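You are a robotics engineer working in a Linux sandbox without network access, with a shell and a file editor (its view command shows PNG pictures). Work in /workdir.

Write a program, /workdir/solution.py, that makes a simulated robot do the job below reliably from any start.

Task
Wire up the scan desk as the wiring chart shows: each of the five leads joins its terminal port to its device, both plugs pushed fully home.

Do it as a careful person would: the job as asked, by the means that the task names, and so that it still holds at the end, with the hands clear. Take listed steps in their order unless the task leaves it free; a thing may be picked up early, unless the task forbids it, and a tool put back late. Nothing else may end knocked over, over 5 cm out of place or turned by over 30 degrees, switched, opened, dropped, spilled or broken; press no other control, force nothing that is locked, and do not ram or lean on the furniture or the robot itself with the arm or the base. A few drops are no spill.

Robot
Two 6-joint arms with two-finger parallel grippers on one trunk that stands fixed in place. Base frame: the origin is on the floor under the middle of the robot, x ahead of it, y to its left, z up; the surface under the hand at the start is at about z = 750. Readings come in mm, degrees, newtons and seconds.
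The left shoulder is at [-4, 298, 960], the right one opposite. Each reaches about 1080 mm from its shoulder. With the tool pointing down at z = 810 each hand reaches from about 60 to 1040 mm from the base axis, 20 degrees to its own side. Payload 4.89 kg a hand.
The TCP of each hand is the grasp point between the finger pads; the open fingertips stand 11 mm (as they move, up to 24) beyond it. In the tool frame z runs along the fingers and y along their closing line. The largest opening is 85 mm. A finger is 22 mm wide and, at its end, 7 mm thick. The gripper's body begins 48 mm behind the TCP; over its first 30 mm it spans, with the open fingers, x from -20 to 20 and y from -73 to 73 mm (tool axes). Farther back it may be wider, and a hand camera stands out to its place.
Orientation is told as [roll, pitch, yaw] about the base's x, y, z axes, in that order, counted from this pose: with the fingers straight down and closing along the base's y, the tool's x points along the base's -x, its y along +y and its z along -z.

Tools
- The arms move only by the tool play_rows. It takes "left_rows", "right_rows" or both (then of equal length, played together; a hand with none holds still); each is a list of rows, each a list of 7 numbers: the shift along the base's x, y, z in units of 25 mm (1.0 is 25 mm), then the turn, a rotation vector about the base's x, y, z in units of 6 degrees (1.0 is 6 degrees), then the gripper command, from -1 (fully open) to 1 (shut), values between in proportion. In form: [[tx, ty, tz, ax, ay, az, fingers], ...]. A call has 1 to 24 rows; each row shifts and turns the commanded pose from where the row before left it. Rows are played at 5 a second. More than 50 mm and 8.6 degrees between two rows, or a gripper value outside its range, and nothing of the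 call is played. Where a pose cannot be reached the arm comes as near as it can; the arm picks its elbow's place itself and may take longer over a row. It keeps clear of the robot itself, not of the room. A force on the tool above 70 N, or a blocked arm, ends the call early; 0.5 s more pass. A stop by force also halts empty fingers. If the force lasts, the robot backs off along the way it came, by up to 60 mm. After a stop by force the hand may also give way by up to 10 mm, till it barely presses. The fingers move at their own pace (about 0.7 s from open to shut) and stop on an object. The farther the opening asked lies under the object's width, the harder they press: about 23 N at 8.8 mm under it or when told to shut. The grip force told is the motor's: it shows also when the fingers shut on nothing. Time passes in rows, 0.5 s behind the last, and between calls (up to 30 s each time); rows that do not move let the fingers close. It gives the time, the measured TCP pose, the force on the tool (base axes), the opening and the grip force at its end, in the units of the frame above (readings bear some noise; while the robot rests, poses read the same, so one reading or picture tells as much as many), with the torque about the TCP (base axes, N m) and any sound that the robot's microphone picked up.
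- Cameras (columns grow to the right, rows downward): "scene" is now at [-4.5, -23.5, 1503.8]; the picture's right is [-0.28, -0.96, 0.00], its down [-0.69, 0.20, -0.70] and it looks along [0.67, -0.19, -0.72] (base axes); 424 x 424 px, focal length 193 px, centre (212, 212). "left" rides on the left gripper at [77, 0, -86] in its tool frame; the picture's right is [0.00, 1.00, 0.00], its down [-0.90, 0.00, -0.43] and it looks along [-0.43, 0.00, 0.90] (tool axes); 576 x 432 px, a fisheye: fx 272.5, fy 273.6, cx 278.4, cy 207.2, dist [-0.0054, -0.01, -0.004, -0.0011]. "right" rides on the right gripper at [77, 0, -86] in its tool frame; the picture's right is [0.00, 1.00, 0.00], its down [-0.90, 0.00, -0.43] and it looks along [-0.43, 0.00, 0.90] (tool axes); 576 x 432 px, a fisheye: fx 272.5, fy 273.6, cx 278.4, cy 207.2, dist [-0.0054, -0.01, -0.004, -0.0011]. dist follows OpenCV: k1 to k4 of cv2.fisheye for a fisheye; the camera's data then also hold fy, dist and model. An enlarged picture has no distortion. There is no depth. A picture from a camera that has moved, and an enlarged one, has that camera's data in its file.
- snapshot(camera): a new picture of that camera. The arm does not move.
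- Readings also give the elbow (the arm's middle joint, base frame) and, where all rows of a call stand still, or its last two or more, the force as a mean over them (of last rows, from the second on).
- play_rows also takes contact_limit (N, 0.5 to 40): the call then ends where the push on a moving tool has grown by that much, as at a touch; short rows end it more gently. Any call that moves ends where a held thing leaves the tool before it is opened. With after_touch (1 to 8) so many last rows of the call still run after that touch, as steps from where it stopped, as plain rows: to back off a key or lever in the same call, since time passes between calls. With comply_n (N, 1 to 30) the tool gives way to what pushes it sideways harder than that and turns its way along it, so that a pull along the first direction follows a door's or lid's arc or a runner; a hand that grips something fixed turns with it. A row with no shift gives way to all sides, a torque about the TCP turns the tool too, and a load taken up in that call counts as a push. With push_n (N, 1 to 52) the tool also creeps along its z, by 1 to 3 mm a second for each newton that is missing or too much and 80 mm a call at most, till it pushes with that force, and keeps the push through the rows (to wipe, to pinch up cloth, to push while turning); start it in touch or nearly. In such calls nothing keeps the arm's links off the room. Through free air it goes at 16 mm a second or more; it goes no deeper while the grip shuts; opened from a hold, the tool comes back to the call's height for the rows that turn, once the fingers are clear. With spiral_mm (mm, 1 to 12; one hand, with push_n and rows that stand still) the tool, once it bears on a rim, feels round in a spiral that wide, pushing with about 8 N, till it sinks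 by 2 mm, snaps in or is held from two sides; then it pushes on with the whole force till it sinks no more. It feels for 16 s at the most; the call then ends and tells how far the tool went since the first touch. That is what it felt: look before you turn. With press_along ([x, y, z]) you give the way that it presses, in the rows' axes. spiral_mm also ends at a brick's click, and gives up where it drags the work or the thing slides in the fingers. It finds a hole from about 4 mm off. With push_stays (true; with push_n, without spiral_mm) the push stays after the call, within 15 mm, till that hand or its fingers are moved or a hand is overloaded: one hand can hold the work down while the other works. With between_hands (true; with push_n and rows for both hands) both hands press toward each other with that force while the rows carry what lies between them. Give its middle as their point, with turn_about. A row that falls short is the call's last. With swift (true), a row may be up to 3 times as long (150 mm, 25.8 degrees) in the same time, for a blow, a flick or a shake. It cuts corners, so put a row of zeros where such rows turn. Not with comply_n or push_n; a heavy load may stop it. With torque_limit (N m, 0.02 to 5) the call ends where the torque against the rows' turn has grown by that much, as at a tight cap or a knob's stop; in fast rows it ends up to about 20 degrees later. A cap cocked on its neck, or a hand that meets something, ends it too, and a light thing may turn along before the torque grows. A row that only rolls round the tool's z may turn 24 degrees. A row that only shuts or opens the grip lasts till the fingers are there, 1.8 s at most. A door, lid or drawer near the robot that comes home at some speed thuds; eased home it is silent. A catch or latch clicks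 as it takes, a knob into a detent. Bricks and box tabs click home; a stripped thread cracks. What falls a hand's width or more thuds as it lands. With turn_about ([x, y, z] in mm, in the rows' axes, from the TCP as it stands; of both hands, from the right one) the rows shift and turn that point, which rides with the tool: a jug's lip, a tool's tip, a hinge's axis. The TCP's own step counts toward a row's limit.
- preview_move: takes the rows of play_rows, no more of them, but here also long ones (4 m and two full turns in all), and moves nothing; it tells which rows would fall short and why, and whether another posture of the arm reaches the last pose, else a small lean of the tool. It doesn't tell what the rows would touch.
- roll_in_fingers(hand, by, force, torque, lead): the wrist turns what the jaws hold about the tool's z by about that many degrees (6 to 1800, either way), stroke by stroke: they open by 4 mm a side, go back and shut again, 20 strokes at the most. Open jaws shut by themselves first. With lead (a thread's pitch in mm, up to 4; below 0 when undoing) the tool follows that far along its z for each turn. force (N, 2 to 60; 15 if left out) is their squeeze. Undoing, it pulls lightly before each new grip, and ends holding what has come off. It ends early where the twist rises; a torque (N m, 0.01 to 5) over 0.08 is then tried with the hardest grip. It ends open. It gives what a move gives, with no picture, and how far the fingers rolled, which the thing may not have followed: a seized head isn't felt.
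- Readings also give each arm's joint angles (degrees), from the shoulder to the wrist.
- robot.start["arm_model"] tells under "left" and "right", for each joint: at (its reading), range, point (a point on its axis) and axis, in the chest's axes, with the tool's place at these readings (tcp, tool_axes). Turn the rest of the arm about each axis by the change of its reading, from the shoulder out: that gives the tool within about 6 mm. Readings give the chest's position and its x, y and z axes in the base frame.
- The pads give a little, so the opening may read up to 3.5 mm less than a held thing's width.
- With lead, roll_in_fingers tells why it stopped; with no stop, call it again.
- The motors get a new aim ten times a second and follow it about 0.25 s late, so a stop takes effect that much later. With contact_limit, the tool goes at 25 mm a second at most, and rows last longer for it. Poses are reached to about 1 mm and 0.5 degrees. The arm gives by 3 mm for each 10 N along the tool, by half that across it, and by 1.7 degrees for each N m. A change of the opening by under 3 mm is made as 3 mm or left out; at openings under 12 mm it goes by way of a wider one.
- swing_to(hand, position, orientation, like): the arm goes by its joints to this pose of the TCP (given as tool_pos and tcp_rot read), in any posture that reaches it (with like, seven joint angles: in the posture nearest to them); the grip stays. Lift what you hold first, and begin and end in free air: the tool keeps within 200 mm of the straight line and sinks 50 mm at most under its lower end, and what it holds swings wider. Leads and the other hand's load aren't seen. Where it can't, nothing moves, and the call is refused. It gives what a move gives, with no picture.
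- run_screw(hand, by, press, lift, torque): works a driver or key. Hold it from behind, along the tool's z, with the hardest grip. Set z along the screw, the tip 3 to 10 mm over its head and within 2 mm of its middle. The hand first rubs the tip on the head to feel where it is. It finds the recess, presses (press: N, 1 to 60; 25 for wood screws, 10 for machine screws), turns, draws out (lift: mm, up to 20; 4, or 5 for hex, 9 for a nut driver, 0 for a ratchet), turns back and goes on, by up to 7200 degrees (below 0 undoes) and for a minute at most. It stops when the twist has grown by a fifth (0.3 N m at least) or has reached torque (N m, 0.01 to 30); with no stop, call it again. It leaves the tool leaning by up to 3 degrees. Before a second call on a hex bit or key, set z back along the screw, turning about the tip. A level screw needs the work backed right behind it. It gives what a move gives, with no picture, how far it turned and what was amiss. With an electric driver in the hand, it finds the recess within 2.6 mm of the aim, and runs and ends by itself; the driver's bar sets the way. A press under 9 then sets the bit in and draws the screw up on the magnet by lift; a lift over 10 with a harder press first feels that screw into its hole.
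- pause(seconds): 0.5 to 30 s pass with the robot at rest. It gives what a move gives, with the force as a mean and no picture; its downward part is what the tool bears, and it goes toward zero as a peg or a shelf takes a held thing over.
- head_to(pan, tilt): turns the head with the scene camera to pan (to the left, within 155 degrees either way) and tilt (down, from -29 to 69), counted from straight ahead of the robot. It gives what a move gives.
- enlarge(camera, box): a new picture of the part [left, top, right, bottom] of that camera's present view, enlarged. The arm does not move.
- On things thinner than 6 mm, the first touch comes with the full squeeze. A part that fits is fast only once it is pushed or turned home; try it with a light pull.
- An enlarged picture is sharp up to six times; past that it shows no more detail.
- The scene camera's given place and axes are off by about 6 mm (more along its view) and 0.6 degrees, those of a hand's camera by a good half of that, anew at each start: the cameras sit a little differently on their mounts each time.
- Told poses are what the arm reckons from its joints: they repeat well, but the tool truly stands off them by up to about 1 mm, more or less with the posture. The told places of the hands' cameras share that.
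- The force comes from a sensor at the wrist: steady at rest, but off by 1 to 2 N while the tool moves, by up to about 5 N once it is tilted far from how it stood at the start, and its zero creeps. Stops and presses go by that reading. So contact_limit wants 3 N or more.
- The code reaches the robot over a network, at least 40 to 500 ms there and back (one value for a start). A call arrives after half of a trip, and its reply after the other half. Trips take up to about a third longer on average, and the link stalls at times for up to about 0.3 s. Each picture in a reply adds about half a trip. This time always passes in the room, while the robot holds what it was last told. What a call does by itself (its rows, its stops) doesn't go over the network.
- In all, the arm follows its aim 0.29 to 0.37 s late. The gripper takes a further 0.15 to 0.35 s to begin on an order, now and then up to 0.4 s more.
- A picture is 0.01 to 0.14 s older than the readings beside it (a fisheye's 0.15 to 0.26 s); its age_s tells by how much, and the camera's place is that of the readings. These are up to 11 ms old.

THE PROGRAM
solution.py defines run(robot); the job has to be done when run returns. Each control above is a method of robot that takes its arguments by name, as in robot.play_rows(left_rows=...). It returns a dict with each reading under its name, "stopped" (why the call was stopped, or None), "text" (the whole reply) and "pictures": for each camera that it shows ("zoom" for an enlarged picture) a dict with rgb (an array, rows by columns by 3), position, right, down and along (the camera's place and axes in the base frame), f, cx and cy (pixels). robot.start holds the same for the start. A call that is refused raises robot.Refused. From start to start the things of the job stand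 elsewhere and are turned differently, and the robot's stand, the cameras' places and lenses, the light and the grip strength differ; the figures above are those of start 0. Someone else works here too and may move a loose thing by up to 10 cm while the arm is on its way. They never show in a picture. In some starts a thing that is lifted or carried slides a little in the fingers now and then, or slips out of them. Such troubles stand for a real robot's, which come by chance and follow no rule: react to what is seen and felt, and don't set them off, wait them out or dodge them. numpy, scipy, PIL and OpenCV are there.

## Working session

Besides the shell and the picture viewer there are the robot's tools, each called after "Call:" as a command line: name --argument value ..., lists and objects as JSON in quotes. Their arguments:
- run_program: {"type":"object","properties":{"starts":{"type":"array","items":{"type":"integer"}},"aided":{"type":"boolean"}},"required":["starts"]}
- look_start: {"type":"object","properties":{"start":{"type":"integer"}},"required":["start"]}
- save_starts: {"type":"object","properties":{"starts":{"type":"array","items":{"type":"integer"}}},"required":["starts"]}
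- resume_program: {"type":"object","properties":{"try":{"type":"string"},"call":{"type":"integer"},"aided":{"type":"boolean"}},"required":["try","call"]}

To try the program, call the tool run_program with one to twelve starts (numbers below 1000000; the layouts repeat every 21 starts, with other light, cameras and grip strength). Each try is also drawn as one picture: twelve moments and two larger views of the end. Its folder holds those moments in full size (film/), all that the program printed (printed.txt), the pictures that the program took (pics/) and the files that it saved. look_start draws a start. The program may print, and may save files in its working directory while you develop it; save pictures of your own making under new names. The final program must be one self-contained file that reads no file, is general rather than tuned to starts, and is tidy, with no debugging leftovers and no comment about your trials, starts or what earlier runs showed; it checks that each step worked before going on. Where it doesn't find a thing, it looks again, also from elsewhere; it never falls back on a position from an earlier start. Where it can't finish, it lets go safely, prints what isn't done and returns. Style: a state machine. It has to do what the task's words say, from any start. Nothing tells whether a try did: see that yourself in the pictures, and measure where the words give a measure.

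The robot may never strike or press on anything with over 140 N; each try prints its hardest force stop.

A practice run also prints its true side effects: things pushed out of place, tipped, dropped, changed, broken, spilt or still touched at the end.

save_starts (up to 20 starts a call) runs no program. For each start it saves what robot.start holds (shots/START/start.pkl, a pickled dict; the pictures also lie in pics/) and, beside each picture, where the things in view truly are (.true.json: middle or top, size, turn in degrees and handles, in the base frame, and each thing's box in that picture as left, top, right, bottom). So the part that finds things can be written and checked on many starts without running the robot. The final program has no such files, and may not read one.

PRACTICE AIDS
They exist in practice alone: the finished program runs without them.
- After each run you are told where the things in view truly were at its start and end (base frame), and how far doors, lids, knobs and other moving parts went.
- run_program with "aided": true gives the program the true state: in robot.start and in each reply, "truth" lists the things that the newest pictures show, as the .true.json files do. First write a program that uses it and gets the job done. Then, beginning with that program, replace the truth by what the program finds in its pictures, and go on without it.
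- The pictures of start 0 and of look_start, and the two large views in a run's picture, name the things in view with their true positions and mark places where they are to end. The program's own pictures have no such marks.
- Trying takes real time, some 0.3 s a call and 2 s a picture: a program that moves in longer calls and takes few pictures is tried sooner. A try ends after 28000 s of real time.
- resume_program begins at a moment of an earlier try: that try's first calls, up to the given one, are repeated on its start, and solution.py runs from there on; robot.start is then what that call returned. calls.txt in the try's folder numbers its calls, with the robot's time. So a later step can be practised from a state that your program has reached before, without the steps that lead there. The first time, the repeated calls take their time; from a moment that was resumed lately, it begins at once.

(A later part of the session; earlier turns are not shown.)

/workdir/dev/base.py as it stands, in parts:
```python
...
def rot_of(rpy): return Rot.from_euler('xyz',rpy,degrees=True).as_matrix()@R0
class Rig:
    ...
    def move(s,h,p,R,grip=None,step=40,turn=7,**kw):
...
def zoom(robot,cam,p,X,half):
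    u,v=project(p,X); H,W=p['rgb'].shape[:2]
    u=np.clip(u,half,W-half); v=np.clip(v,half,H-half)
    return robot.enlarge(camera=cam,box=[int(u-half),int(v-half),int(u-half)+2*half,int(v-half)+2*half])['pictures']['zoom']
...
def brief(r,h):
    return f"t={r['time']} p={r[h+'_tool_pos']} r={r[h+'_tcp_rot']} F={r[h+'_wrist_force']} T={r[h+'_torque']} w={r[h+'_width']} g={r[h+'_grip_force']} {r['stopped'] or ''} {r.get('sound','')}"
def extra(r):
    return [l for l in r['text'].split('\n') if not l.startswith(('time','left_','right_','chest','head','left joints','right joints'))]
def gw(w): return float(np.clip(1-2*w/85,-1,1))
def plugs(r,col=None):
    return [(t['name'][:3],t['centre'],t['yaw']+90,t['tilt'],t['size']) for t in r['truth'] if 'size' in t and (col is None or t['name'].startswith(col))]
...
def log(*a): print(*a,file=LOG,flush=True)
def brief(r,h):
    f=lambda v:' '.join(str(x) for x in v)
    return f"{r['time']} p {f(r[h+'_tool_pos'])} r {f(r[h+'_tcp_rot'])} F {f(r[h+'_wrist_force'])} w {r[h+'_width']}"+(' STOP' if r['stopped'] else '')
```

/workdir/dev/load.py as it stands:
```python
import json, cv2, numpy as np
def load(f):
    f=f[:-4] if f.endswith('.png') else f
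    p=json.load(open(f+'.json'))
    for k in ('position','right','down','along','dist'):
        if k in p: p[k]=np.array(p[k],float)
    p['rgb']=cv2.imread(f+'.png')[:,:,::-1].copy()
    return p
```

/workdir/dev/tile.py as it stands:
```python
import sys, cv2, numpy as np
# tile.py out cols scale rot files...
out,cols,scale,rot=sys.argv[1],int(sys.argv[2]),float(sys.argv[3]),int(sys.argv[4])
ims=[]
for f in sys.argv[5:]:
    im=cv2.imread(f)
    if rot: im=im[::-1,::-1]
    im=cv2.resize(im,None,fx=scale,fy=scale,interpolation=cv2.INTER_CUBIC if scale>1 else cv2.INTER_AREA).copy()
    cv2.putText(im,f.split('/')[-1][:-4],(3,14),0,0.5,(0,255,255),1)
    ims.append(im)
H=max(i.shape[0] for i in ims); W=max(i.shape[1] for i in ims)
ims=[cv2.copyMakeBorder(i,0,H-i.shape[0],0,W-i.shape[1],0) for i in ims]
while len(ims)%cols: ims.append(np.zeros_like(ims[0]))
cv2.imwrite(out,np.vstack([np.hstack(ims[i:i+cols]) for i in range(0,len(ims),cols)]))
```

```bash
cd /workdir; R=$(ls -d runs/*_start0 | tail -1); P=$R/pics; ls $R; cat $R/log.txt; Z=($(ls $P/*zoom.png)); python3 dev/tile.py view/a.png 5 0.6 1 ${Z[@]:0:15}
```

```text
calls.txt
film
film.png
log.txt
pics
printed.txt
solution.py
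9.5 p 852.6 -208.1 776.9 r 0.1 -20.0 -26.8 F -0.5 -0.4 2.4 w 16.9 
[([860.0, -212.0, 755.0], -27.0, 90), ([830.0, -271.0, 755.0], -27.0, 90)]
15.7 p 881.5 -229.9 817.2 r -0.2 -19.9 0.2 F 0.0 0.2 0.9 w 16.9 
aim [ 883.3 -230.3  816.9]
[([889.0, -230.0, 796.0], 0.0, 90), ([830.0, -271.0, 755.0], -27.0, 90)]
17.7 p 882.5 -230.4 817.2 r -0.2 -19.9 0.2 F -0.3 0.1 0.8 w 16.9 
19.2 p 883.4 -230.4 817.2 r -0.2 -19.9 0.2 F -0.6 0.5 0.3 w 16.9 
20.6 p 883.6 -230.0 817.2 r -0.2 -19.7 0.1 F -3.8 -0.3 1.0 w 16.9 
22.0 p 883.6 -230.0 817.2 r -0.2 -19.7 0.1 F -4.0 -0.2 0.7 w 16.9 
23.5 p 883.7 -230.0 817.3 r -0.3 -19.6 0.1 F -7.0 -0.6 1.8 w 16.9 
24.9 p 883.8 -230.0 817.3 r -0.2 -19.4 0.1 F -9.9 -0.1 2.2 w 16.9 
26.3 p 886.0 -230.0 815.6 r -0.2 -19.3 0.2 F -7.0 -1.4 -1.8 w 16.9 
27.7 p 886.3 -230.0 815.6 r -0.2 -19.2 0.2 F -8.7 -1.5 -1.6 w 16.9 
29.2 p 887.8 -230.1 815.6 r -0.2 -19.2 0.2 F -9.3 -0.5 -1.4 w 16.9 
30.6 p 887.8 -230.1 815.6 r -0.2 -19.2 0.2 F -9.9 -0.7 -1.6 w 16.9 
32.0 p 888.3 -230.1 815.7 r -0.2 -19.1 0.2 F -11.4 -0.5 -1.3 w 16.9 
33.5 p 888.8 -230.1 815.8 r -0.3 -18.9 0.2 F -14.7 -1.5 -0.6 w 16.9 
34.9 p 889.2 -230.0 815.8 r -0.3 -19.0 0.2 F -16.2 -1.6 1.2 w 16.9 
36.4 p 892.6 -230.4 815.4 r -0.2 -19.3 0.2 F -9.9 -1.4 -1.1 w 16.9 ['heard: snap']
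37.8 p 892.8 -230.4 815.5 r -0.2 -19.2 0.2 F -10.4 -1.1 -2.1 w 16.9 
39.2 p 893.0 -230.4 815.5 r -0.2 -19.1 0.3 F -13.3 -0.9 -2.2 w 16.9 
40.7 p 893.1 -230.3 815.6 r -0.3 -18.8 0.2 F -18.0 -2.7 -1.5 w 16.9 
42.1 p 893.1 -230.4 815.7 r -0.3 -18.7 0.3 F -21.8 -2.4 -1.0 w 16.9 
43.6 p 893.4 -230.0 816.0 r -0.3 -18.6 0.3 F -25.1 -2.1 -0.8 w 16.9 
[([900.0, -230.0, 794.0], 0.0, 87), ([830.0, -271.0, 755.0], -27.0, 90)]
46.5 p 893.0 -230.0 815.5 r -0.2 -19.7 0.2 F -1.2 0.0 -5.0 w 16.9 
47.9 p 893.0 -230.0 815.5 r -0.2 -19.6 0.2 F -2.4 0.2 -6.6 w 16.9 
49.3 p 892.9 -230.0 815.5 r -0.2 -19.8 0.2 F 1.3 -0.6 -6.8 w 16.9 
50.6 p 893.0 -230.0 815.5 r -0.2 -19.6 0.2 F -1.9 -0.4 -6.5 w 16.9 
53.1 p 893.0 -230.0 815.5 r -0.2 -19.6 0.2 F -1.1 -0.2 -0.4 w 26.0 
[([900.0, -230.0, 794.0], 0.0, 88), ([830.0, -271.0, 755.0], -26.0, 90)]
[([900.0, -230.0, 794.0], 0.0, 88), ([830.0, -271.0, 755.0], -26.0, 90)]
62.2 p 778.2 -368.9 777.2 r -0.3 -20.0 30.3 F 1.4 1.1 1.3 w 15.1 
[([786.0, -364.0, 757.0], 31.0, 90), ([845.0, -412.0, 756.0], 38.0, 90)]
68.7 p 878.2 -274.9 816.0 r 0.2 -20.1 -0.1 F 0.0 0.4 0.0 w 15.1 
aim [ 880.3 -275.3  815.7]
[([887.0, -275.0, 795.0], 0.0, 90), ([848.0, -412.0, 756.0], 43.0, 90)]
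70.7 p 879.2 -275.3 815.7 r 0.2 -20.0 -0.1 F 0.0 0.0 -0.9 w 15.1 
72.1 p 880.0 -275.4 815.8 r 0.2 -20.0 -0.1 F 0.6 0.5 -0.7 w 15.1 
73.6 p 881.2 -274.8 815.5 r 0.2 -20.0 -0.1 F 0.4 0.8 -0.5 w 15.1 
75.1 p 882.0 -275.1 815.5 r 0.2 -20.0 -0.1 F -0.4 0.6 -1.1 w 15.1 
76.5 p 882.7 -275.7 814.5 r 0.2 -19.8 0.0 F -1.2 0.4 -3.4 w 15.1 
78.0 p 883.8 -275.5 814.4 r 0.1 -19.7 -0.1 F -3.0 -0.6 -3.2 w 15.1 
79.4 p 884.3 -275.5 814.4 r 0.1 -19.7 -0.1 F -3.8 -1.1 -2.8 w 15.1 
80.8 p 884.9 -275.4 814.6 r 0.1 -19.6 -0.1 F -5.7 -0.8 -2.7 w 15.1 
82.3 p 886.6 -275.3 814.5 r 0.1 -19.7 -0.1 F -3.0 -0.6 -3.2 w 15.1 
83.7 p 887.5 -275.4 814.5 r 0.1 -19.6 -0.1 F -5.2 -0.6 -2.6 w 15.1 
85.1 p 887.5 -275.4 814.5 r 0.1 -19.6 -0.1 F -5.3 -0.5 -2.6 w 15.1 
86.5 p 888.1 -275.5 814.5 r 0.1 -19.5 -0.1 F -8.0 -0.8 -2.2 w 15.1 
88.0 p 888.6 -275.5 814.5 r 0.1 -19.4 -0.1 F -10.6 -0.4 -2.5 w 15.1 
89.4 p 889.0 -275.4 814.7 r 0.1 -19.3 -0.1 F -11.9 -0.9 -2.5 w 15.1 
90.8 p 889.4 -275.4 814.8 r 0.1 -19.2 0.0 F -14.5 -0.6 -2.2 w 15.1 
92.3 p 889.9 -275.3 814.7 r 0.1 -19.1 -0.1 F -18.0 -2.3 -1.6 w 15.1 
93.8 p 890.1 -275.3 814.8 r 0.1 -19.0 -0.1 F -18.6 -2.7 -1.4 w 15.1 
95.2 p 893.9 -275.3 814.7 r 0.1 -19.4 -0.1 F -9.4 -0.9 -2.3 w 15.1 ['heard: snap']
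96.6 p 894.0 -275.3 814.7 r 0.1 -19.4 -0.1 F -10.7 -0.5 -1.9 w 15.1 
98.1 p 894.1 -275.3 814.7 r 0.1 -19.3 -0.1 F -14.1 -0.2 -1.2 w 15.1 
99.5 p 894.2 -275.3 814.8 r 0.1 -19.1 -0.1 F -18.8 -2.1 -0.5 w 15.1 
100.9 p 894.3 -275.3 814.9 r 0.0 -19.0 -0.1 F -21.8 -2.0 -0.5 w 15.1 
[([902.0, -275.0, 794.0], 0.0, 88), ([848.0, -412.0, 756.0], 44.0, 90)]
103.4 p 894.0 -275.4 814.5 r 0.2 -19.8 -0.1 F -2.0 -0.1 -3.6 w 15.1 
104.9 p 894.0 -275.4 814.5 r 0.2 -19.9 -0.1 F -1.1 0.1 -3.4 w 15.1 
106.3 p 893.9 -275.3 814.4 r 0.1 -20.1 -0.1 F 3.0 -0.9 -3.2 w 15.1 
107.6 p 893.9 -275.3 814.4 r 0.1 -20.0 -0.1 F -0.2 -0.5 -2.7 w 15.1 
109.2 p 894.5 -275.4 816.1 r 0.1 -20.0 -0.1 F 0.1 0.1 -0.8 w 26.0 
[([902.0, -275.0, 793.0], 0.0, 89), ([848.0, -412.0, 756.0], 44.0, 90)]
[([902.0, -275.0, 793.0], 0.0, 89), ([848.0, -412.0, 756.0], 44.0, 90)]
119.1 p 820.5 -571.6 777.5 r 0.4 -19.9 -13.5 F -0.4 -0.9 -0.2 w 10.9 
[([843.0, -506.0, 756.0], -18.0, 89), ([828.0, -573.0, 755.0], -14.0, 90)]
126.9 p 878.0 -320.3 816.9 r 0.0 -20.2 0.1 F 0.6 0.3 0.0 w 10.9 
aim [ 880.3 -320.3  817. ]
[([837.0, -494.0, 756.0], -39.0, 89), ([886.0, -320.0, 795.0], 0.0, 90)]
128.9 p 879.1 -320.7 816.8 r 0.0 -20.2 0.1 F -0.1 0.5 -0.5 w 10.9 
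130.3 p 880.3 -320.0 817.7 r 0.0 -20.2 0.1 F 0.5 0.4 -0.4 w 10.9 
131.8 p 881.2 -320.3 817.6 r 0.0 -20.1 0.1 F -0.3 0.2 0.0 w 10.9 
133.2 p 881.2 -320.4 817.7 r 0.0 -20.0 0.2 F -2.8 0.5 0.0 w 10.9 
134.7 p 881.3 -320.3 817.8 r -0.1 -19.8 0.1 F -7.4 -0.9 0.6 w 10.9 
136.1 p 881.4 -320.3 817.9 r -0.1 -19.6 0.1 F -11.2 -0.9 0.6 w 10.9 
137.5 p 881.5 -320.4 817.6 r 0.0 -19.5 0.1 F -14.3 -0.5 1.9 w 10.9 
139.0 p 881.6 -320.4 817.6 r 0.0 -19.3 0.2 F -17.2 0.0 1.4 w 10.9 
140.4 p 881.7 -320.2 817.5 r -0.1 -19.2 0.1 F -17.8 -1.7 0.8 w 10.9 
141.9 p 882.2 -320.2 816.7 r -0.1 -19.1 0.1 F -19.6 -1.8 0.2 w 10.9 
143.3 p 883.1 -320.3 816.1 r -0.1 -18.9 0.1 F -21.1 -1.0 -0.1 w 10.9 
144.8 p 884.0 -320.3 815.1 r -0.1 -18.9 0.1 F -21.3 -0.9 -0.9 w 10.9 
146.2 p 884.5 -320.3 814.8 r -0.1 -18.8 0.1 F -22.1 -1.4 -1.5 w 10.9 
[([837.0, -494.0, 756.0], -39.0, 89), ([889.0, -320.0, 793.0], 0.0, 95)]
148.8 p 884.1 -320.3 817.8 r 0.0 -20.0 0.2 F -4.2 0.5 -2.0 w 10.9 
150.2 p 884.0 -320.3 817.9 r 0.0 -20.1 0.1 F -1.0 -0.1 -1.4 w 10.9 
151.7 p 883.1 -320.3 817.6 r 0.0 -20.2 0.1 F -0.4 0.6 -0.5 w 10.9 
152.9 p 884.1 -320.5 817.5 r -0.1 -20.0 0.1 F -5.4 -0.8 -0.2 w 10.9 
155.2 p 884.0 -320.6 817.6 r -0.1 -19.9 0.1 F -0.7 0.4 -0.2 w 26.0 
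[([837.0, -494.0, 756.0], -39.0, 88), ([878.0, -329.0, 756.0], 30.0, 90)]
[([837.0, -494.0, 756.0], -39.0, 88), ([878.0, -329.0, 756.0], 30.0, 90)]
```

View /workdir/view/a.png

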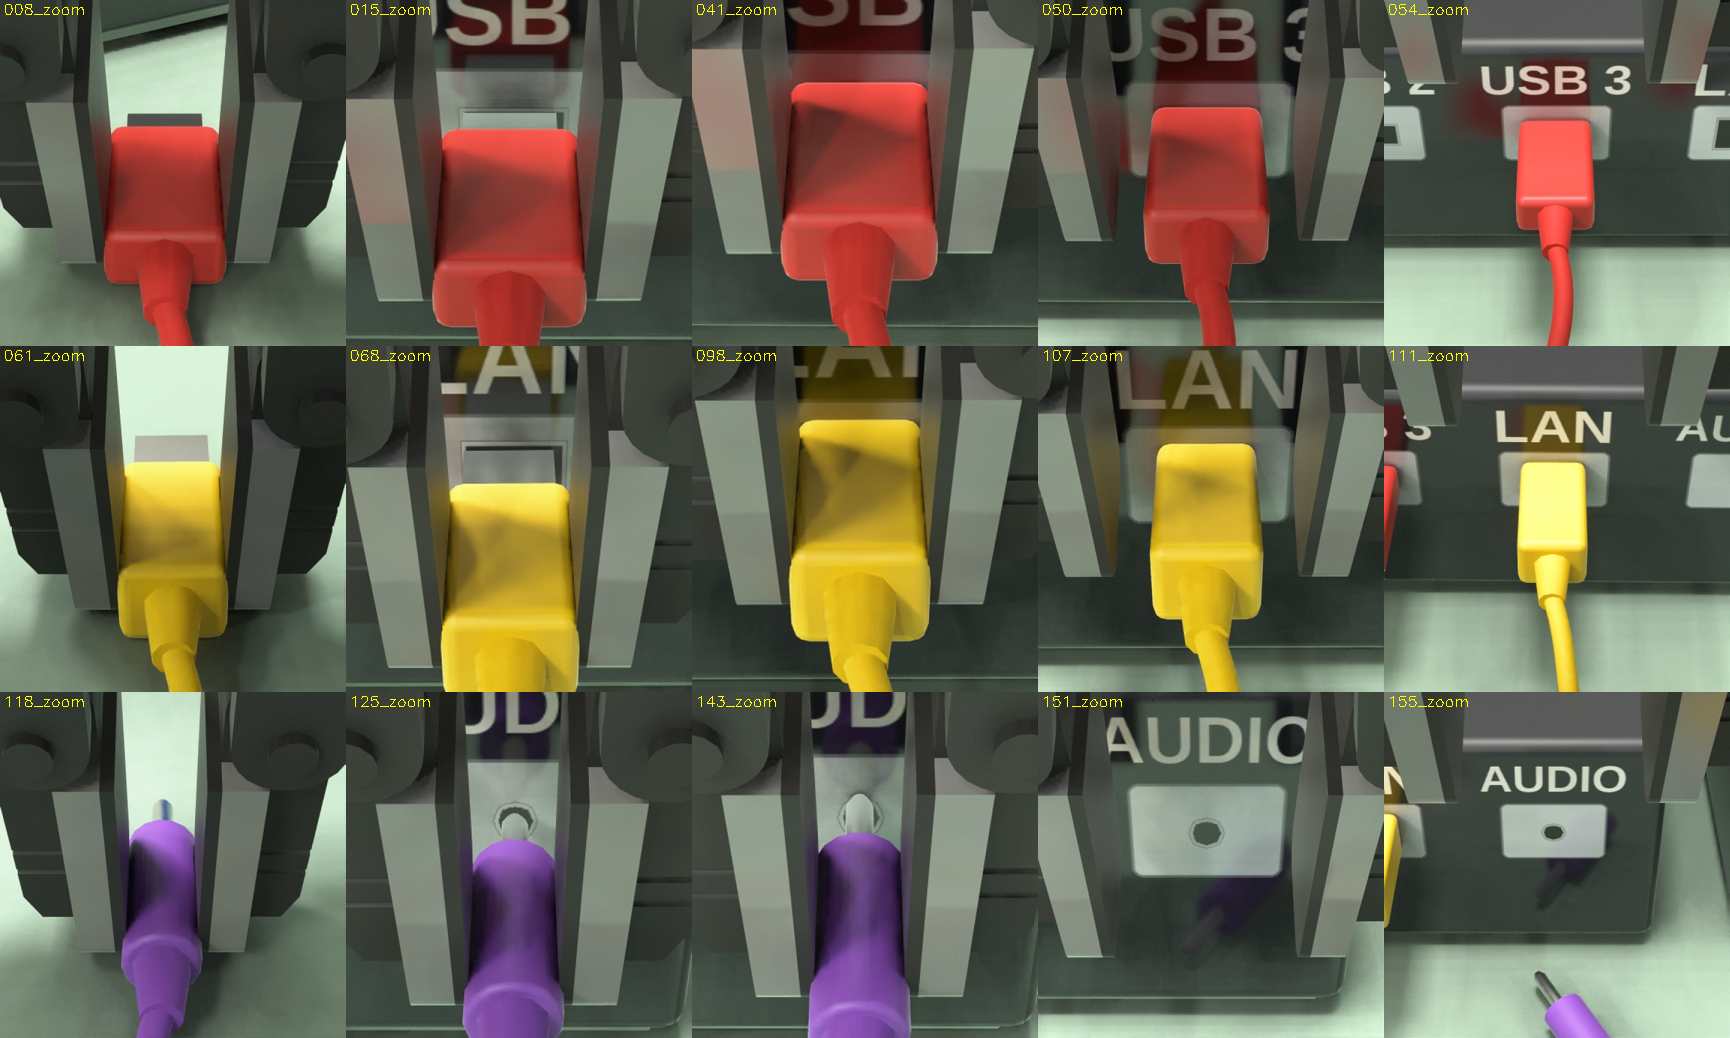

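```bash
cd /workdir
cat > dev/col.py <<'E'
import sys,glob; sys.path.insert(0,'/workdir/dev')
from load import *
out=[]
for s in range(12):
    H=np.zeros((128,180))
    for f in sorted(glob.glob(f'runs/005_start{s}/pics/*zoom.png'))[1:]:
        im=cv2.GaussianBlur(cv2.imread(f),(0,0),0.7)[190:]
        h=cv2.cvtColor(im,cv2.COLOR_BGR2HSV); m=h[...,2]>40
        np.add.at(H,(127-h[...,1][m]//2,h[...,0][m]),1)
    H=cv2.applyColorMap((np.log1p(H)/np.log(300)*255).clip(0,255).astype(np.uint8),cv2.COLORMAP_INFERNO)
    H=cv2.resize(H,None,fx=2,fy=2,interpolation=0)
    for k in range(1,5): H[int(256*k/5),::3]=255
    for k in range(0,360,60): H[::3,k]=255
    out.append(H)
cv2.imwrite('view/a.png',np.vstack([np.hstack(out[i:i+4]) for i in (0,4,8)]))
E
python3 dev/col.py
```

```text
(no output)
```

View /workdir/view/a.png

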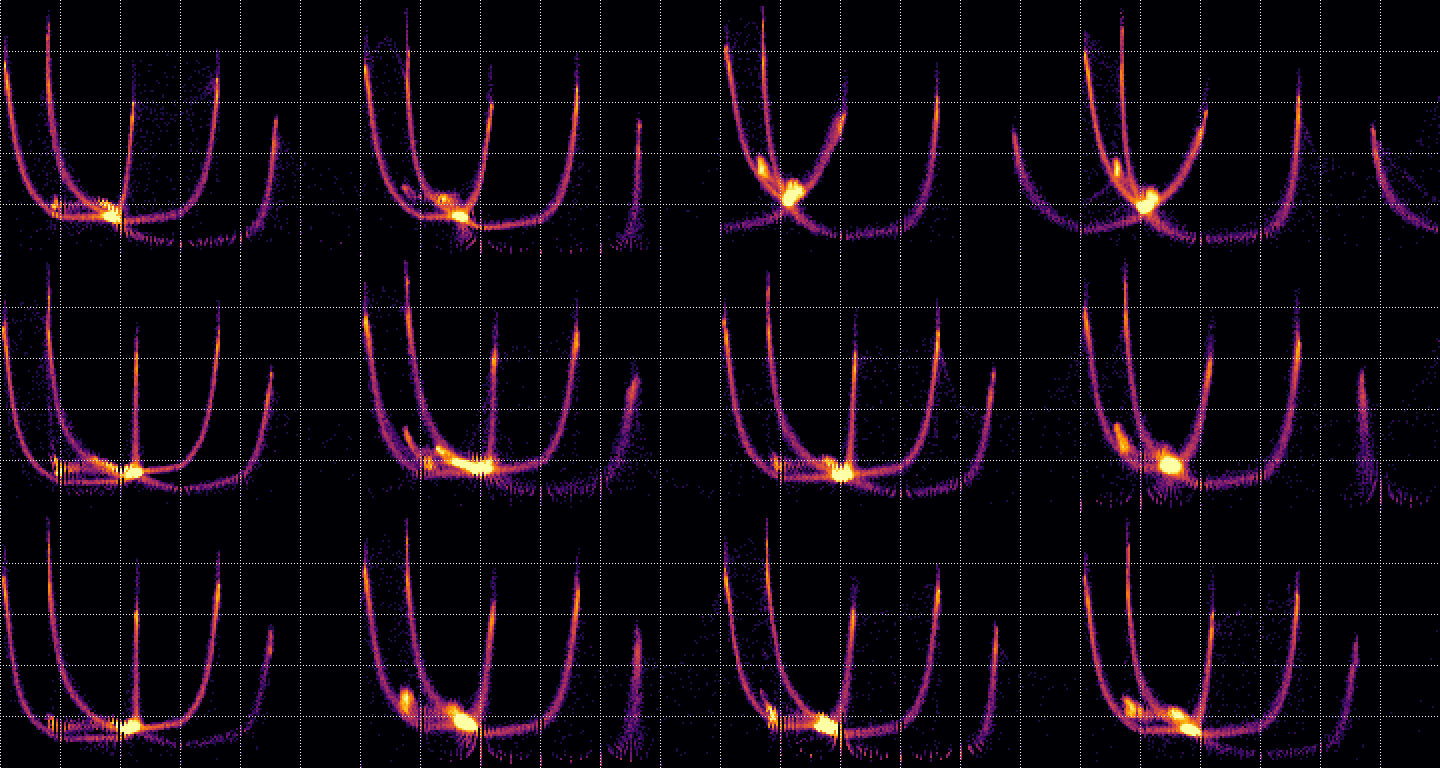

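Call:
save_starts --starts '[21,42,63]'

```text
shots/21: start.pkl, pics/000_scene.true.json, pics/000_right.true.json, pics/000_left.true.json
shots/42: start.pkl, pics/000_scene.true.json, pics/000_right.true.json, pics/000_left.true.json
shots/63: start.pkl, pics/000_scene.true.json, pics/000_right.true.json, pics/000_left.true.json
```

```bash
cd /workdir; python3 - <<'E'
import json,pickle,sys
sys.path.insert(0,'dev')
import numpy as np
from scipy.spatial.transform import Rotation as Rot
for s in (0,21,42,63):
    t=json.load(open(f'/workdir/shots/{s}/pics/000_scene.true.json'))['things']
    d=pickle.load(open(f'shots/{s}/start.pkl','rb'))
    R=Rot.from_euler('xyz',d['right_tcp_rot'],degrees=True).as_matrix()@np.diag([-1.,1,-1]); p=d['pictures']['right']
    print(s,[(x['centre'][:2],x['yaw']) for x in t if 'size' in x][:4],d['right_tool_pos'],(R.T@(p['position']-d['right_tool_pos'])).round(1),(R.T@p['along']).round(3))
E
```

```text
0 [([785.0, 14.0], -91.0), ([784.0, -52.0], -91.0), ([869.0, -18.0], -102.0), ([856.0, -83.0], -102.0)] [576.4, -547.7, 1045.1] [ 77.    0.1 -86.1] [-0.43   0.001  0.903]
21 [([785.0, 14.0], -91.0), ([784.0, -52.0], -91.0), ([869.0, -18.0], -102.0), ([856.0, -83.0], -102.0)] [455.5, -452.4, 1058.9] [ 77.   -0.4 -86.1] [-0.431 -0.001  0.902]
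42 [([785.0, 14.0], -91.0), ([784.0, -52.0], -91.0), ([869.0, -18.0], -102.0), ([856.0, -83.0], -102.0)] [456.8, -324.0, 1120.3] [ 76.7  -0.1 -86. ] [-0.431  0.001  0.902]
63 [([785.0, 14.0], -91.0), ([784.0, -52.0], -91.0), ([869.0, -18.0], -102.0), ([856.0, -83.0], -102.0)] [511.9, -382.1, 1103.9] [ 76.7  -0.1 -86.3] [-0.431  0.001  0.902]
```

```bash
cd /workdir; cat dev/base.py > solution.py; cat >> solution.py <<'E'
TH=20
def run(robot):
    g=Rig(robot); h='right'
    which={576:0,455:1,456:2,511:3}[int(robot.start['right_tool_pos'][0])]
    def rows(rs,quiet=False,**kw):
        g.last=robot.play_rows(**{h+'_rows':[[r[0]/25,r[1]/25,r[2]/25,0,0,0,g.grip[h]] for r in rs]},**kw)
        if not quiet: log(brief(g.last,h),[e[:260] for e in extra(g.last) if not e.startswith('stopped in row')] or '',(g.last['stopped'] or '')[:0 if 'contact_limit' in kw else 260])
        return g.last
    def look(X,half=40):
        r=robot.snapshot(camera=h); p=r['pictures'][h]; zoom(robot,h,p,X,half); log([x[1:4] for x in plugs(r,col)])
    g.move('left',[500,300,1100],rot_of([0,0,0]))
    if which==3:
        col='gre'
        g.move(h,[760,0,900],rot_of([0,0,0]),grip=gw(14)); look([760,0,755],90)
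        g.move(h,[737,15,790],rot_of([0,0,0])); rows([[0,0,-3]]*6,contact_limit=4); rows([[0,0,1]]); look([760,14,755],80)
        g.grip[h]=1; rows([[0,0,0]]*2); look([760,14,755],80)
        rows([[0,0,10]]*5); look([760,14,785],80)
        rows([[-3,10,0]]*7); look([740,84,785],80)
        rows([[-4,0,-10]]*5); g.grip[h]=gw(14); rows([[0,0,0]]*2); rows([[0,0,20]]*6); look([740,50,755],100)
        # turn the red plug over
        col='red'; c=[830,-271]; hd=-27
        for k in range(2):
            e=np.array([np.cos(np.radians(hd)),np.sin(np.radians(hd)),0])
            P=np.array([*c,776.])
            Ra=rot_of([0,0,hd])
            g.move(h,P+[0,0,60],Ra,grip=gw(30)); g.move(h,P,Ra); g.grip[h]=1; rows([[0,0,0]]*2)
            Rb=Rot.from_rotvec(e*62,degrees=True).as_matrix()@Ra
            g.move(h,P+[-30,0,50],Ra); g.move(h,np.array([*c,790.])+[-30,0,0]-Rb[:,2]*21,Rb)
            rows([[0,0,-3]]*10,contact_limit=4); rows([[0,0,1]])
            g.grip[h]=gw(30); rows([[0,0,0]]*2); z=-Rb[:,2]*10; rows([z]*4); rows([[0,0,20]]*4)
            g.move(h,np.array([*c,880.]),rot_of([0,0,0]),grip=-1)
            r=robot.snapshot(camera=h); zoom(robot,h,r['pictures'][h],[*c,755],80); pl=min(plugs(r,col),key=lambda x:x[1][1]); log(pl); c=pl[1][:2]; hd=pl[2]
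        case=('red',c,hd,[914.5,-410.3,794],9,14.5,755); offs=[(0,0),(0,0)]
    else:
        case=[('pur',[828,-574],-13,[914.5,-320.3,794],12,14,755.5),('red',[860,-212],-27,[914.5,-230.3,794],9,14.5,755),('yel',[786,-364],30,[914.5,-275.3,794],12,13.5,756.5)][which]
        offs=[(0,0),(1.2,0),(0,1.5),(0,-1.5),(-2,1.5),(2.5,-2)]
    col,c,hd,S,tip,sh,ax=case
    e=np.array([np.cos(np.radians(hd)),np.sin(np.radians(hd)),0])
    P=np.array([*c,777.3])+e*(sh-22.2)
    R=rot_of([0,-TH,hd])
    g.move(h,P+[0,0,40],R,grip=gw(30))
    g.move(h,P+[0,0,5],R); g.move(h,P,R)
    g.grip[h]=1; rows([[0,0,0]]*2)
    p0=np.array(g.last[h+'_tool_pos'])
    g.move(h,p0+[-10,0,50],R)
    R=rot_of([0,-TH,0])
    Q=np.array(S)+[-22.2-tip,0,p0[2]-ax]
    g.move(h,Q+[-45,0,10],R,step=20)
    for dy,dz in offs:
        g.move(h,Q+[-10,dy,dz],R,step=20); log('--- aim',Q,dy,dz); rows([[0,0,0]],True); look(np.array(S)+[-22,0,-2],45)
        g.move(h,Q+[-1.5,dy,dz],R,step=3)
        rows([[0,0,0]]*3,push_n=22,spiral_mm=4,press_along=[1,0,0])
        rows([[0,0,0]]*2)
        for i in range(4): rows([[-2.5,0,0],[0,0,0]])
        rows([[-3,0,0]]*6)
E
```

```text
(no output)
```

Call:
run_program --starts '[0,21,42,63]' --aided true

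```text
start 0: the program ran to its end; ended at 180 s after 79 calls; force stops 0; side effects: purple lead b is still touched; picture: runs/010_start0/film.png
truly, at the start (base frame, mm): green lead middle [646.0, -17.0, 752.0]; green plug middle [785.0, 14.0, 755.0], turned -91.0 degrees; green plug middle [784.0, -52.0, 755.0], turned -91.0 degrees; blue lead middle [724.0, -22.0, 756.0]; blue plug middle [869.0, -18.0, 755.0], turned -102.0 degrees; blue plug middle [856.0, -83.0, 755.0], turned -102.0 degrees; red lead middle [721.0, -179.0, 752.0]; red plug middle [860.0, -212.0, 755.0], turned -117.0 degrees; red plug middle [830.0, -271.0, 755.0], turned -117.0 degrees; yellow lead middle [704.0, -471.0, 752.0]; yellow plug middle [786.0, -364.0, 756.0], turned -60.0 degrees; yellow plug middle [845.0, -412.0, 756.0], turned -52.0 degrees; purple lead middle [699.0, -504.0, 754.0]; purple plug middle [844.0, -505.0, 756.0], turned -105.0 degrees; purple plug middle [828.0, -574.0, 755.0], turned -103.0 degrees
truly, at the end (base frame, mm): green lead middle [646.0, -17.0, 752.0]; green plug middle [785.0, 14.0, 755.0], turned -91.0 degrees; green plug middle [784.0, -52.0, 755.0], turned -91.0 degrees; blue lead middle [724.0, -22.0, 756.0]; blue plug middle [869.0, -18.0, 755.0], turned -102.0 degrees; blue plug middle [856.0, -83.0, 755.0], turned -102.0 degrees; red lead middle [721.0, -179.0, 752.0]; red plug middle [860.0, -212.0, 755.0], turned -117.0 degrees; red plug middle [830.0, -271.0, 755.0], turned -117.0 degrees; yellow lead middle [704.0, -471.0, 752.0]; yellow plug middle [786.0, -364.0, 756.0], turned -60.0 degrees; yellow plug middle [846.0, -412.0, 756.0], turned -52.0 degrees; purple lead middle [752.0, -424.0, 759.0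]; purple plug middle [843.0, -503.0, 756.0], turned -117.0 degrees; purple plug middle [865.0, -318.0, 794.0], turned -88.0 degrees

start 21: the program ran to its end; ended at 138 s after 79 calls; force stops 0; side effects: red lead a is still touched; picture: runs/010_start21/film.png
truly, at the start (base frame, mm): green lead middle [646.0, -17.0, 752.0]; green plug middle [785.0, 14.0, 755.0], turned -91.0 degrees; green plug middle [784.0, -52.0, 755.0], turned -91.0 degrees; blue lead middle [724.0, -22.0, 756.0]; blue plug middle [869.0, -18.0, 755.0], turned -102.0 degrees; blue plug middle [856.0, -83.0, 755.0], turned -102.0 degrees; red lead middle [721.0, -179.0, 752.0]; red plug middle [860.0, -211.0, 755.0], turned -117.0 degrees; red plug middle [830.0, -270.0, 755.0], turned -117.0 degrees; yellow lead middle [704.0, -471.0, 752.0]; yellow plug middle [786.0, -363.0, 756.0], turned -60.0 degrees; yellow plug middle [846.0, -412.0, 756.0], turned -52.0 degrees; purple lead middle [700.0, -504.0, 754.0]; purple plug middle [844.0, -505.0, 756.0], turned -105.0 degrees; purple plug middle [828.0, -574.0, 755.0], turned -103.0 degrees
truly, at the end (base frame, mm): green lead middle [646.0, -17.0, 752.0]; green plug middle [785.0, 14.0, 755.0], turned -91.0 degrees; green plug middle [784.0, -52.0, 755.0], turned -91.0 degrees; blue lead middle [724.0, -22.0, 756.0]; blue plug middle [869.0, -18.0, 755.0], turned -102.0 degrees; blue plug middle [856.0, -83.0, 755.0], turned -102.0 degrees; red lead middle [726.0, -199.0, 763.0]; red plug middle [869.0, -229.0, 796.0], turned -91.0 degrees; red plug middle [830.0, -271.0, 755.0], turned -114.0 degrees; yellow lead middle [704.0, -471.0, 752.0]; yellow plug middle [786.0, -363.0, 756.0], turned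 -60.0 degrees; yellow plug middle [846.0, -412.0, 756.0], turned -52.0 degrees; purple lead middle [700.0, -504.0, 754.0]; purple plug middle [844.0, -505.0, 756.0], turned -105.0 degrees; purple plug middle [828.0, -574.0, 755.0], turned -103.0 degrees

start 42: the program ran to its end; ended at 149 s after 79 calls; force stops 0; side effects: yellow lead a is still touched; picture: runs/010_start42/film.png
truly, at the start (base frame, mm): green lead middle [646.0, -17.0, 752.0]; green plug middle [785.0, 14.0, 755.0], turned -91.0 degrees; green plug middle [784.0, -52.0, 755.0], turned -91.0 degrees; blue lead middle [724.0, -22.0, 756.0]; blue plug middle [869.0, -18.0, 755.0], turned -102.0 degrees; blue plug middle [856.0, -83.0, 755.0], turned -102.0 degrees; red lead middle [721.0, -179.0, 752.0]; red plug middle [860.0, -211.0, 755.0], turned -117.0 degrees; red plug middle [830.0, -270.0, 755.0], turned -117.0 degrees; yellow lead middle [704.0, -471.0, 752.0]; yellow plug middle [786.0, -363.0, 756.0], turned -60.0 degrees; yellow plug middle [846.0, -412.0, 756.0], turned -52.0 degrees; purple lead middle [700.0, -504.0, 754.0]; purple plug middle [844.0, -505.0, 756.0], turned -105.0 degrees; purple plug middle [828.0, -574.0, 755.0], turned -103.0 degrees
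truly, at the end (base frame, mm): green lead middle [646.0, -17.0, 752.0]; green plug middle [785.0, 14.0, 755.0], turned -91.0 degrees; green plug middle [784.0, -52.0, 755.0], turned -91.0 degrees; blue lead middle [724.0, -22.0, 756.0]; blue plug middle [869.0, -18.0, 755.0], turned -102.0 degrees; blue plug middle [856.0, -83.0, 755.0], turned -102.0 degrees; red lead middle [721.0, -179.0, 752.0]; red plug middle [860.0, -211.0, 755.0], turned -117.0 degrees; red plug middle [830.0, -270.0, 755.0], turned -117.0 degrees; yellow lead middle [737.0, -383.0, 760.0]; yellow plug middle [871.0, -275.0, 793.0], turned -90.0 degrees; yellow plug middle [849.0, -411.0, 756.0], turned -46.0 degrees; purple lead middle [705.0, -484.0, 754.0]; purple plug middle [843.0, -505.0, 756.0], turned -110.0 degrees; purple plug middle [828.0, -573.0, 756.0], turned -113.0 degrees

start 63: the program ran to its end; ended at 120 s after 79 calls; force stops 0; side effects: red lead b is still touched; picture: runs/010_start63/film.png
truly, at the start (base frame, mm): green lead middle [646.0, -17.0, 752.0]; green plug middle [785.0, 14.0, 755.0], turned -91.0 degrees; green plug middle [784.0, -52.0, 755.0], turned -91.0 degrees; blue lead middle [724.0, -22.0, 756.0]; blue plug middle [869.0, -18.0, 755.0], turned -102.0 degrees; blue plug middle [856.0, -83.0, 755.0], turned -102.0 degrees; red lead middle [721.0, -179.0, 752.0]; red plug middle [860.0, -212.0, 755.0], turned -117.0 degrees; red plug middle [830.0, -271.0, 755.0], turned -117.0 degrees; yellow lead middle [704.0, -471.0, 752.0]; yellow plug middle [786.0, -364.0, 756.0], turned -60.0 degrees; yellow plug middle [845.0, -412.0, 756.0], turned -52.0 degrees; purple lead middle [699.0, -504.0, 754.0]; purple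 plug middle [844.0, -505.0, 756.0], turned -105.0 degrees; purple plug middle [828.0, -574.0, 755.0], turned -103.0 degrees
truly, at the end (base frame, mm): green lead middle [647.0, -18.0, 752.0]; green plug middle [786.0, 12.0, 755.0], turned -87.0 degrees; green plug middle [784.0, -52.0, 755.0], turned -91.0 degrees; blue lead middle [724.0, -25.0, 755.0]; blue plug middle [869.0, -21.0, 755.0], turned -95.0 degrees; blue plug middle [856.0, -83.0, 755.0], turned -102.0 degrees; red lead middle [731.0, -332.0, 763.0]; red plug middle [862.0, -214.0, 755.0], turned -73.0 degrees; red plug middle [869.0, -411.0, 796.0], turned -88.0 degrees; yellow lead middle [704.0, -471.0, 752.0]; yellow plug middle [786.0, -364.0, 756.0], turned -59.0 degrees; yellow plug middle [846.0, -412.0, 756.0], turned -52.0 degrees; purple lead middle [699.0, -504.0, 754.0]; purple plug middle [844.0, -505.0, 756.0], turned -105.0 degrees; purple plug middle [828.0, -574.0, 755.0], turned -103.0 degrees
```

```bash
cd /workdir; N=$(ls -d runs/*_start63 | tail -1 | cut -c1-8); cut -c1-330 ${N}_start0/log.txt
```

```text
8.8 p 820.9 -572.0 778.1 r 0.0 -20.0 -13.2 F -0.3 -0.6 0.9 w 10.9  
--- aim [ 880.3 -320.3  816.6] 0 0
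[([842.0, -505.0, 756.0], -18.0, 88), ([877.0, -320.0, 794.0], 1.0, 90)]
23.8 p 899.4 -320.4 816.3 r -0.5 -11.3 0.1 F -2.3 -1.1 0.3 w 10.9 STOP ['the right tool went since the first touch: [13.7, 0.2, 0.4]', 'heard: snap'] stopped in row 3 (right hand): it sank and bears again, or is held from two sides; the commanded pose is now the measured one
25.1 p 899.4 -320.3 816.3 r -0.5 -11.4 0.1 F -0.9 -1.0 -0.5 w 10.9  
26.4 p 899.2 -320.4 816.2 r -0.4 -11.7 0.1 F 7.0 0.5 -1.4 w 10.9  
27.6 p 897.7 -320.4 816.2 r -0.5 -11.8 0.1 F 9.8 0.1 -2.4 w 10.9  
28.8 p 892.5 -320.3 816.4 r -0.5 -11.4 0.1 F 2.7 -0.1 -0.1 w 10.9  
30.1 p 890.3 -320.4 816.2 r -0.4 -11.5 0.1 F 3.4 1.5 0.1 w 10.9  
32.1 p 872.1 -320.6 816.0 r -0.5 -11.3 0.1 F 0.4 -0.4 -0.3 w 10.9 ['heard: pop'] 
--- aim [ 880.3 -320.3  816.6] 1.2 0
[([843.0, -504.0, 756.0], -25.0, 88), ([876.0, -319.0, 795.0], 1.0, 97)]
54.6 p 883.6 -318.8 816.3 r -1.4 -19.6 0.5 F -6.9 -0.1 -1.4 w 10.9 ['the right tool went since the first touch: [1.1, 0.6, -0.6]'] 
55.8 p 883.6 -318.8 816.3 r -1.4 -19.6 0.5 F -7.1 -0.6 -1.4 w 10.9  
57.1 p 883.4 -319.6 817.9 r -0.1 -20.0 0.0 F -0.1 -0.1 0.2 w 10.9  
58.3 p 880.9 -319.5 817.4 r -0.1 -19.9 0.0 F 0.5 -0.3 0.4 w 10.9  
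59.5 p 878.1 -318.8 817.5 r -0.1 -20.0 0.0 F 1.1 -0.7 0.7 w 10.9  
60.8 p 875.9 -319.4 817.5 r -0.1 -20.0 0.0 F 0.6 0.4 0.5 w 10.9  
62.8 p 857.3 -319.0 817.4 r -0.1 -20.0 0.0 F 0.2 0.0 0.2 w 10.9  
--- aim [ 880.3 -320.3  816.6] 0 1.5
[([843.0, -504.0, 756.0], -26.0, 88), ([876.0, -321.0, 797.0], 1.0, 103)]
84.7 p 883.8 -320.8 818.4 r 1.0 -19.8 -0.2 F -6.7 -0.6 -0.7 w 10.9 ['the right tool went since the first touch: [0.1, -0.4, 0.1]'] 
85.9 p 883.8 -320.8 818.4 r 1.0 -19.8 -0.2 F -6.2 -0.6 -0.9 w 10.9  
87.1 p 883.3 -321.6 819.5 r 0.3 -20.1 0.0 F 0.2 -0.6 -0.7 w 10.9  
88.4 p 881.2 -322.1 819.2 r 0.3 -20.1 0.0 F 0.9 0.0 -0.5 w 10.9  
89.6 p 878.1 -321.4 819.4 r 0.3 -20.1 0.0 F 0.2 -0.8 0.2 w 10.9  
90.9 p 876.1 -321.8 819.5 r 0.3 -20.1 0.0 F -0.4 -0.7 0.0 w 10.9  
93.2 p 858.3 -322.0 819.0 r 0.3 -20.1 0.0 F 0.0 -0.4 0.0 w 10.9  
--- aim [ 880.3 -320.3  816.6] 0 -1.5
[([843.0, -503.0, 756.0], -27.0, 88), ([876.0, -320.0, 794.0], 2.0, 104)]
110.9 p 891.3 -319.9 811.5 r -0.9 -12.4 0.0 F -0.7 -0.1 0.4 w 10.9 STOP ['the right tool went since the first touch: [7.5, 0.3, -4.0]'] stopped in row 3 (right hand): it sank and bears again, or is held from two sides; the commanded pose is now the measured one
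112.1 p 891.3 -319.9 811.5 r -0.9 -12.4 0.0 F 1.4 -0.2 0.3 w 10.9  
113.3 p 891.0 -320.0 811.4 r -0.8 -12.6 0.0 F 7.8 0.9 -0.3 w 10.9  
114.6 p 886.2 -320.7 810.9 r -0.9 -12.4 0.0 F 0.0 -0.2 -0.8 w 10.9  
115.8 p 883.2 -320.0 810.8 r -0.9 -12.4 0.0 F 0.6 -0.1 -1.1 w 10.9  
117.1 p 881.2 -320.3 810.6 r -0.9 -12.4 0.0 F 0.8 0.2 -0.7 w 10.9  
119.1 p 863.6 -320.0 811.0 r -0.9 -12.4 0.0 F -0.4 -0.6 -0.6 w 10.9  
--- aim [ 880.3 -320.3  816.6] -2 1.5
[([843.0, -503.0, 756.0], -28.0, 88), ([875.0, -322.0, 797.0], 2.0, 106)]
141.4 p 884.0 -322.8 818.0 r 1.0 -19.5 -0.1 F -6.0 1.4 -2.0 w 10.9 ['the right tool went since the first touch: [0.1, -0.1, -0.2]'] 
142.6 p 884.0 -322.8 818.0 r 1.0 -19.5 -0.1 F -5.8 1.1 -2.0 w 10.9  
143.9 p 883.8 -323.6 819.0 r 0.3 -19.8 0.1 F 0.0 0.5 -1.2 w 10.9  
145.1 p 881.5 -324.0 818.8 r 0.3 -19.8 0.1 F 0.3 0.3 -0.8 w 10.9  
146.3 p 878.7 -323.5 818.9 r 0.3 -19.8 0.1 F 0.1 -0.4 -0.6 w 10.9  
147.6 p 876.6 -324.0 818.8 r 0.3 -19.8 0.1 F 0.1 -0.2 0.3 w 10.9  
149.6 p 858.6 -323.9 818.9 r 0.3 -19.8 0.1 F 0.6 0.4 -0.8 w 10.9  
--- aim [ 880.3 -320.3  816.6] 2.5 -2
[([843.0, -503.0, 756.0], -27.0, 88), ([876.0, -318.0, 794.0], 2.0, 106)]
171.8 p 884.2 -317.5 814.7 r 0.0 -19.7 -0.2 F -6.8 0.4 -1.9 w 10.9 ['the right tool went since the first touch: [0.1, -0.1, 0.0]'] 
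173.0 p 884.2 -317.5 814.7 r 0.0 -19.7 -0.2 F -7.0 0.5 -1.8 w 10.9  
174.2 p 884.0 -318.6 815.9 r 0.0 -19.8 -0.2 F 0.0 -0.2 -0.4 w 10.9  
175.5 p 881.4 -318.9 815.4 r 0.0 -19.7 -0.2 F 0.5 -0.1 0.6 w 10.9  
176.8 p 879.3 -318.5 815.4 r 0.0 -19.7 -0.2 F -0.1 -0.5 0.2 w 10.9  
178.0 p 876.7 -318.3 815.7 r 0.0 -19.7 -0.2 F -0.6 -0.1 -0.8 w 10.9  
180.0 p 858.9 -318.4 815.2 r 0.0 -19.7 -0.2 F -0.2 -0.4 -0.4 w 10.9  
```

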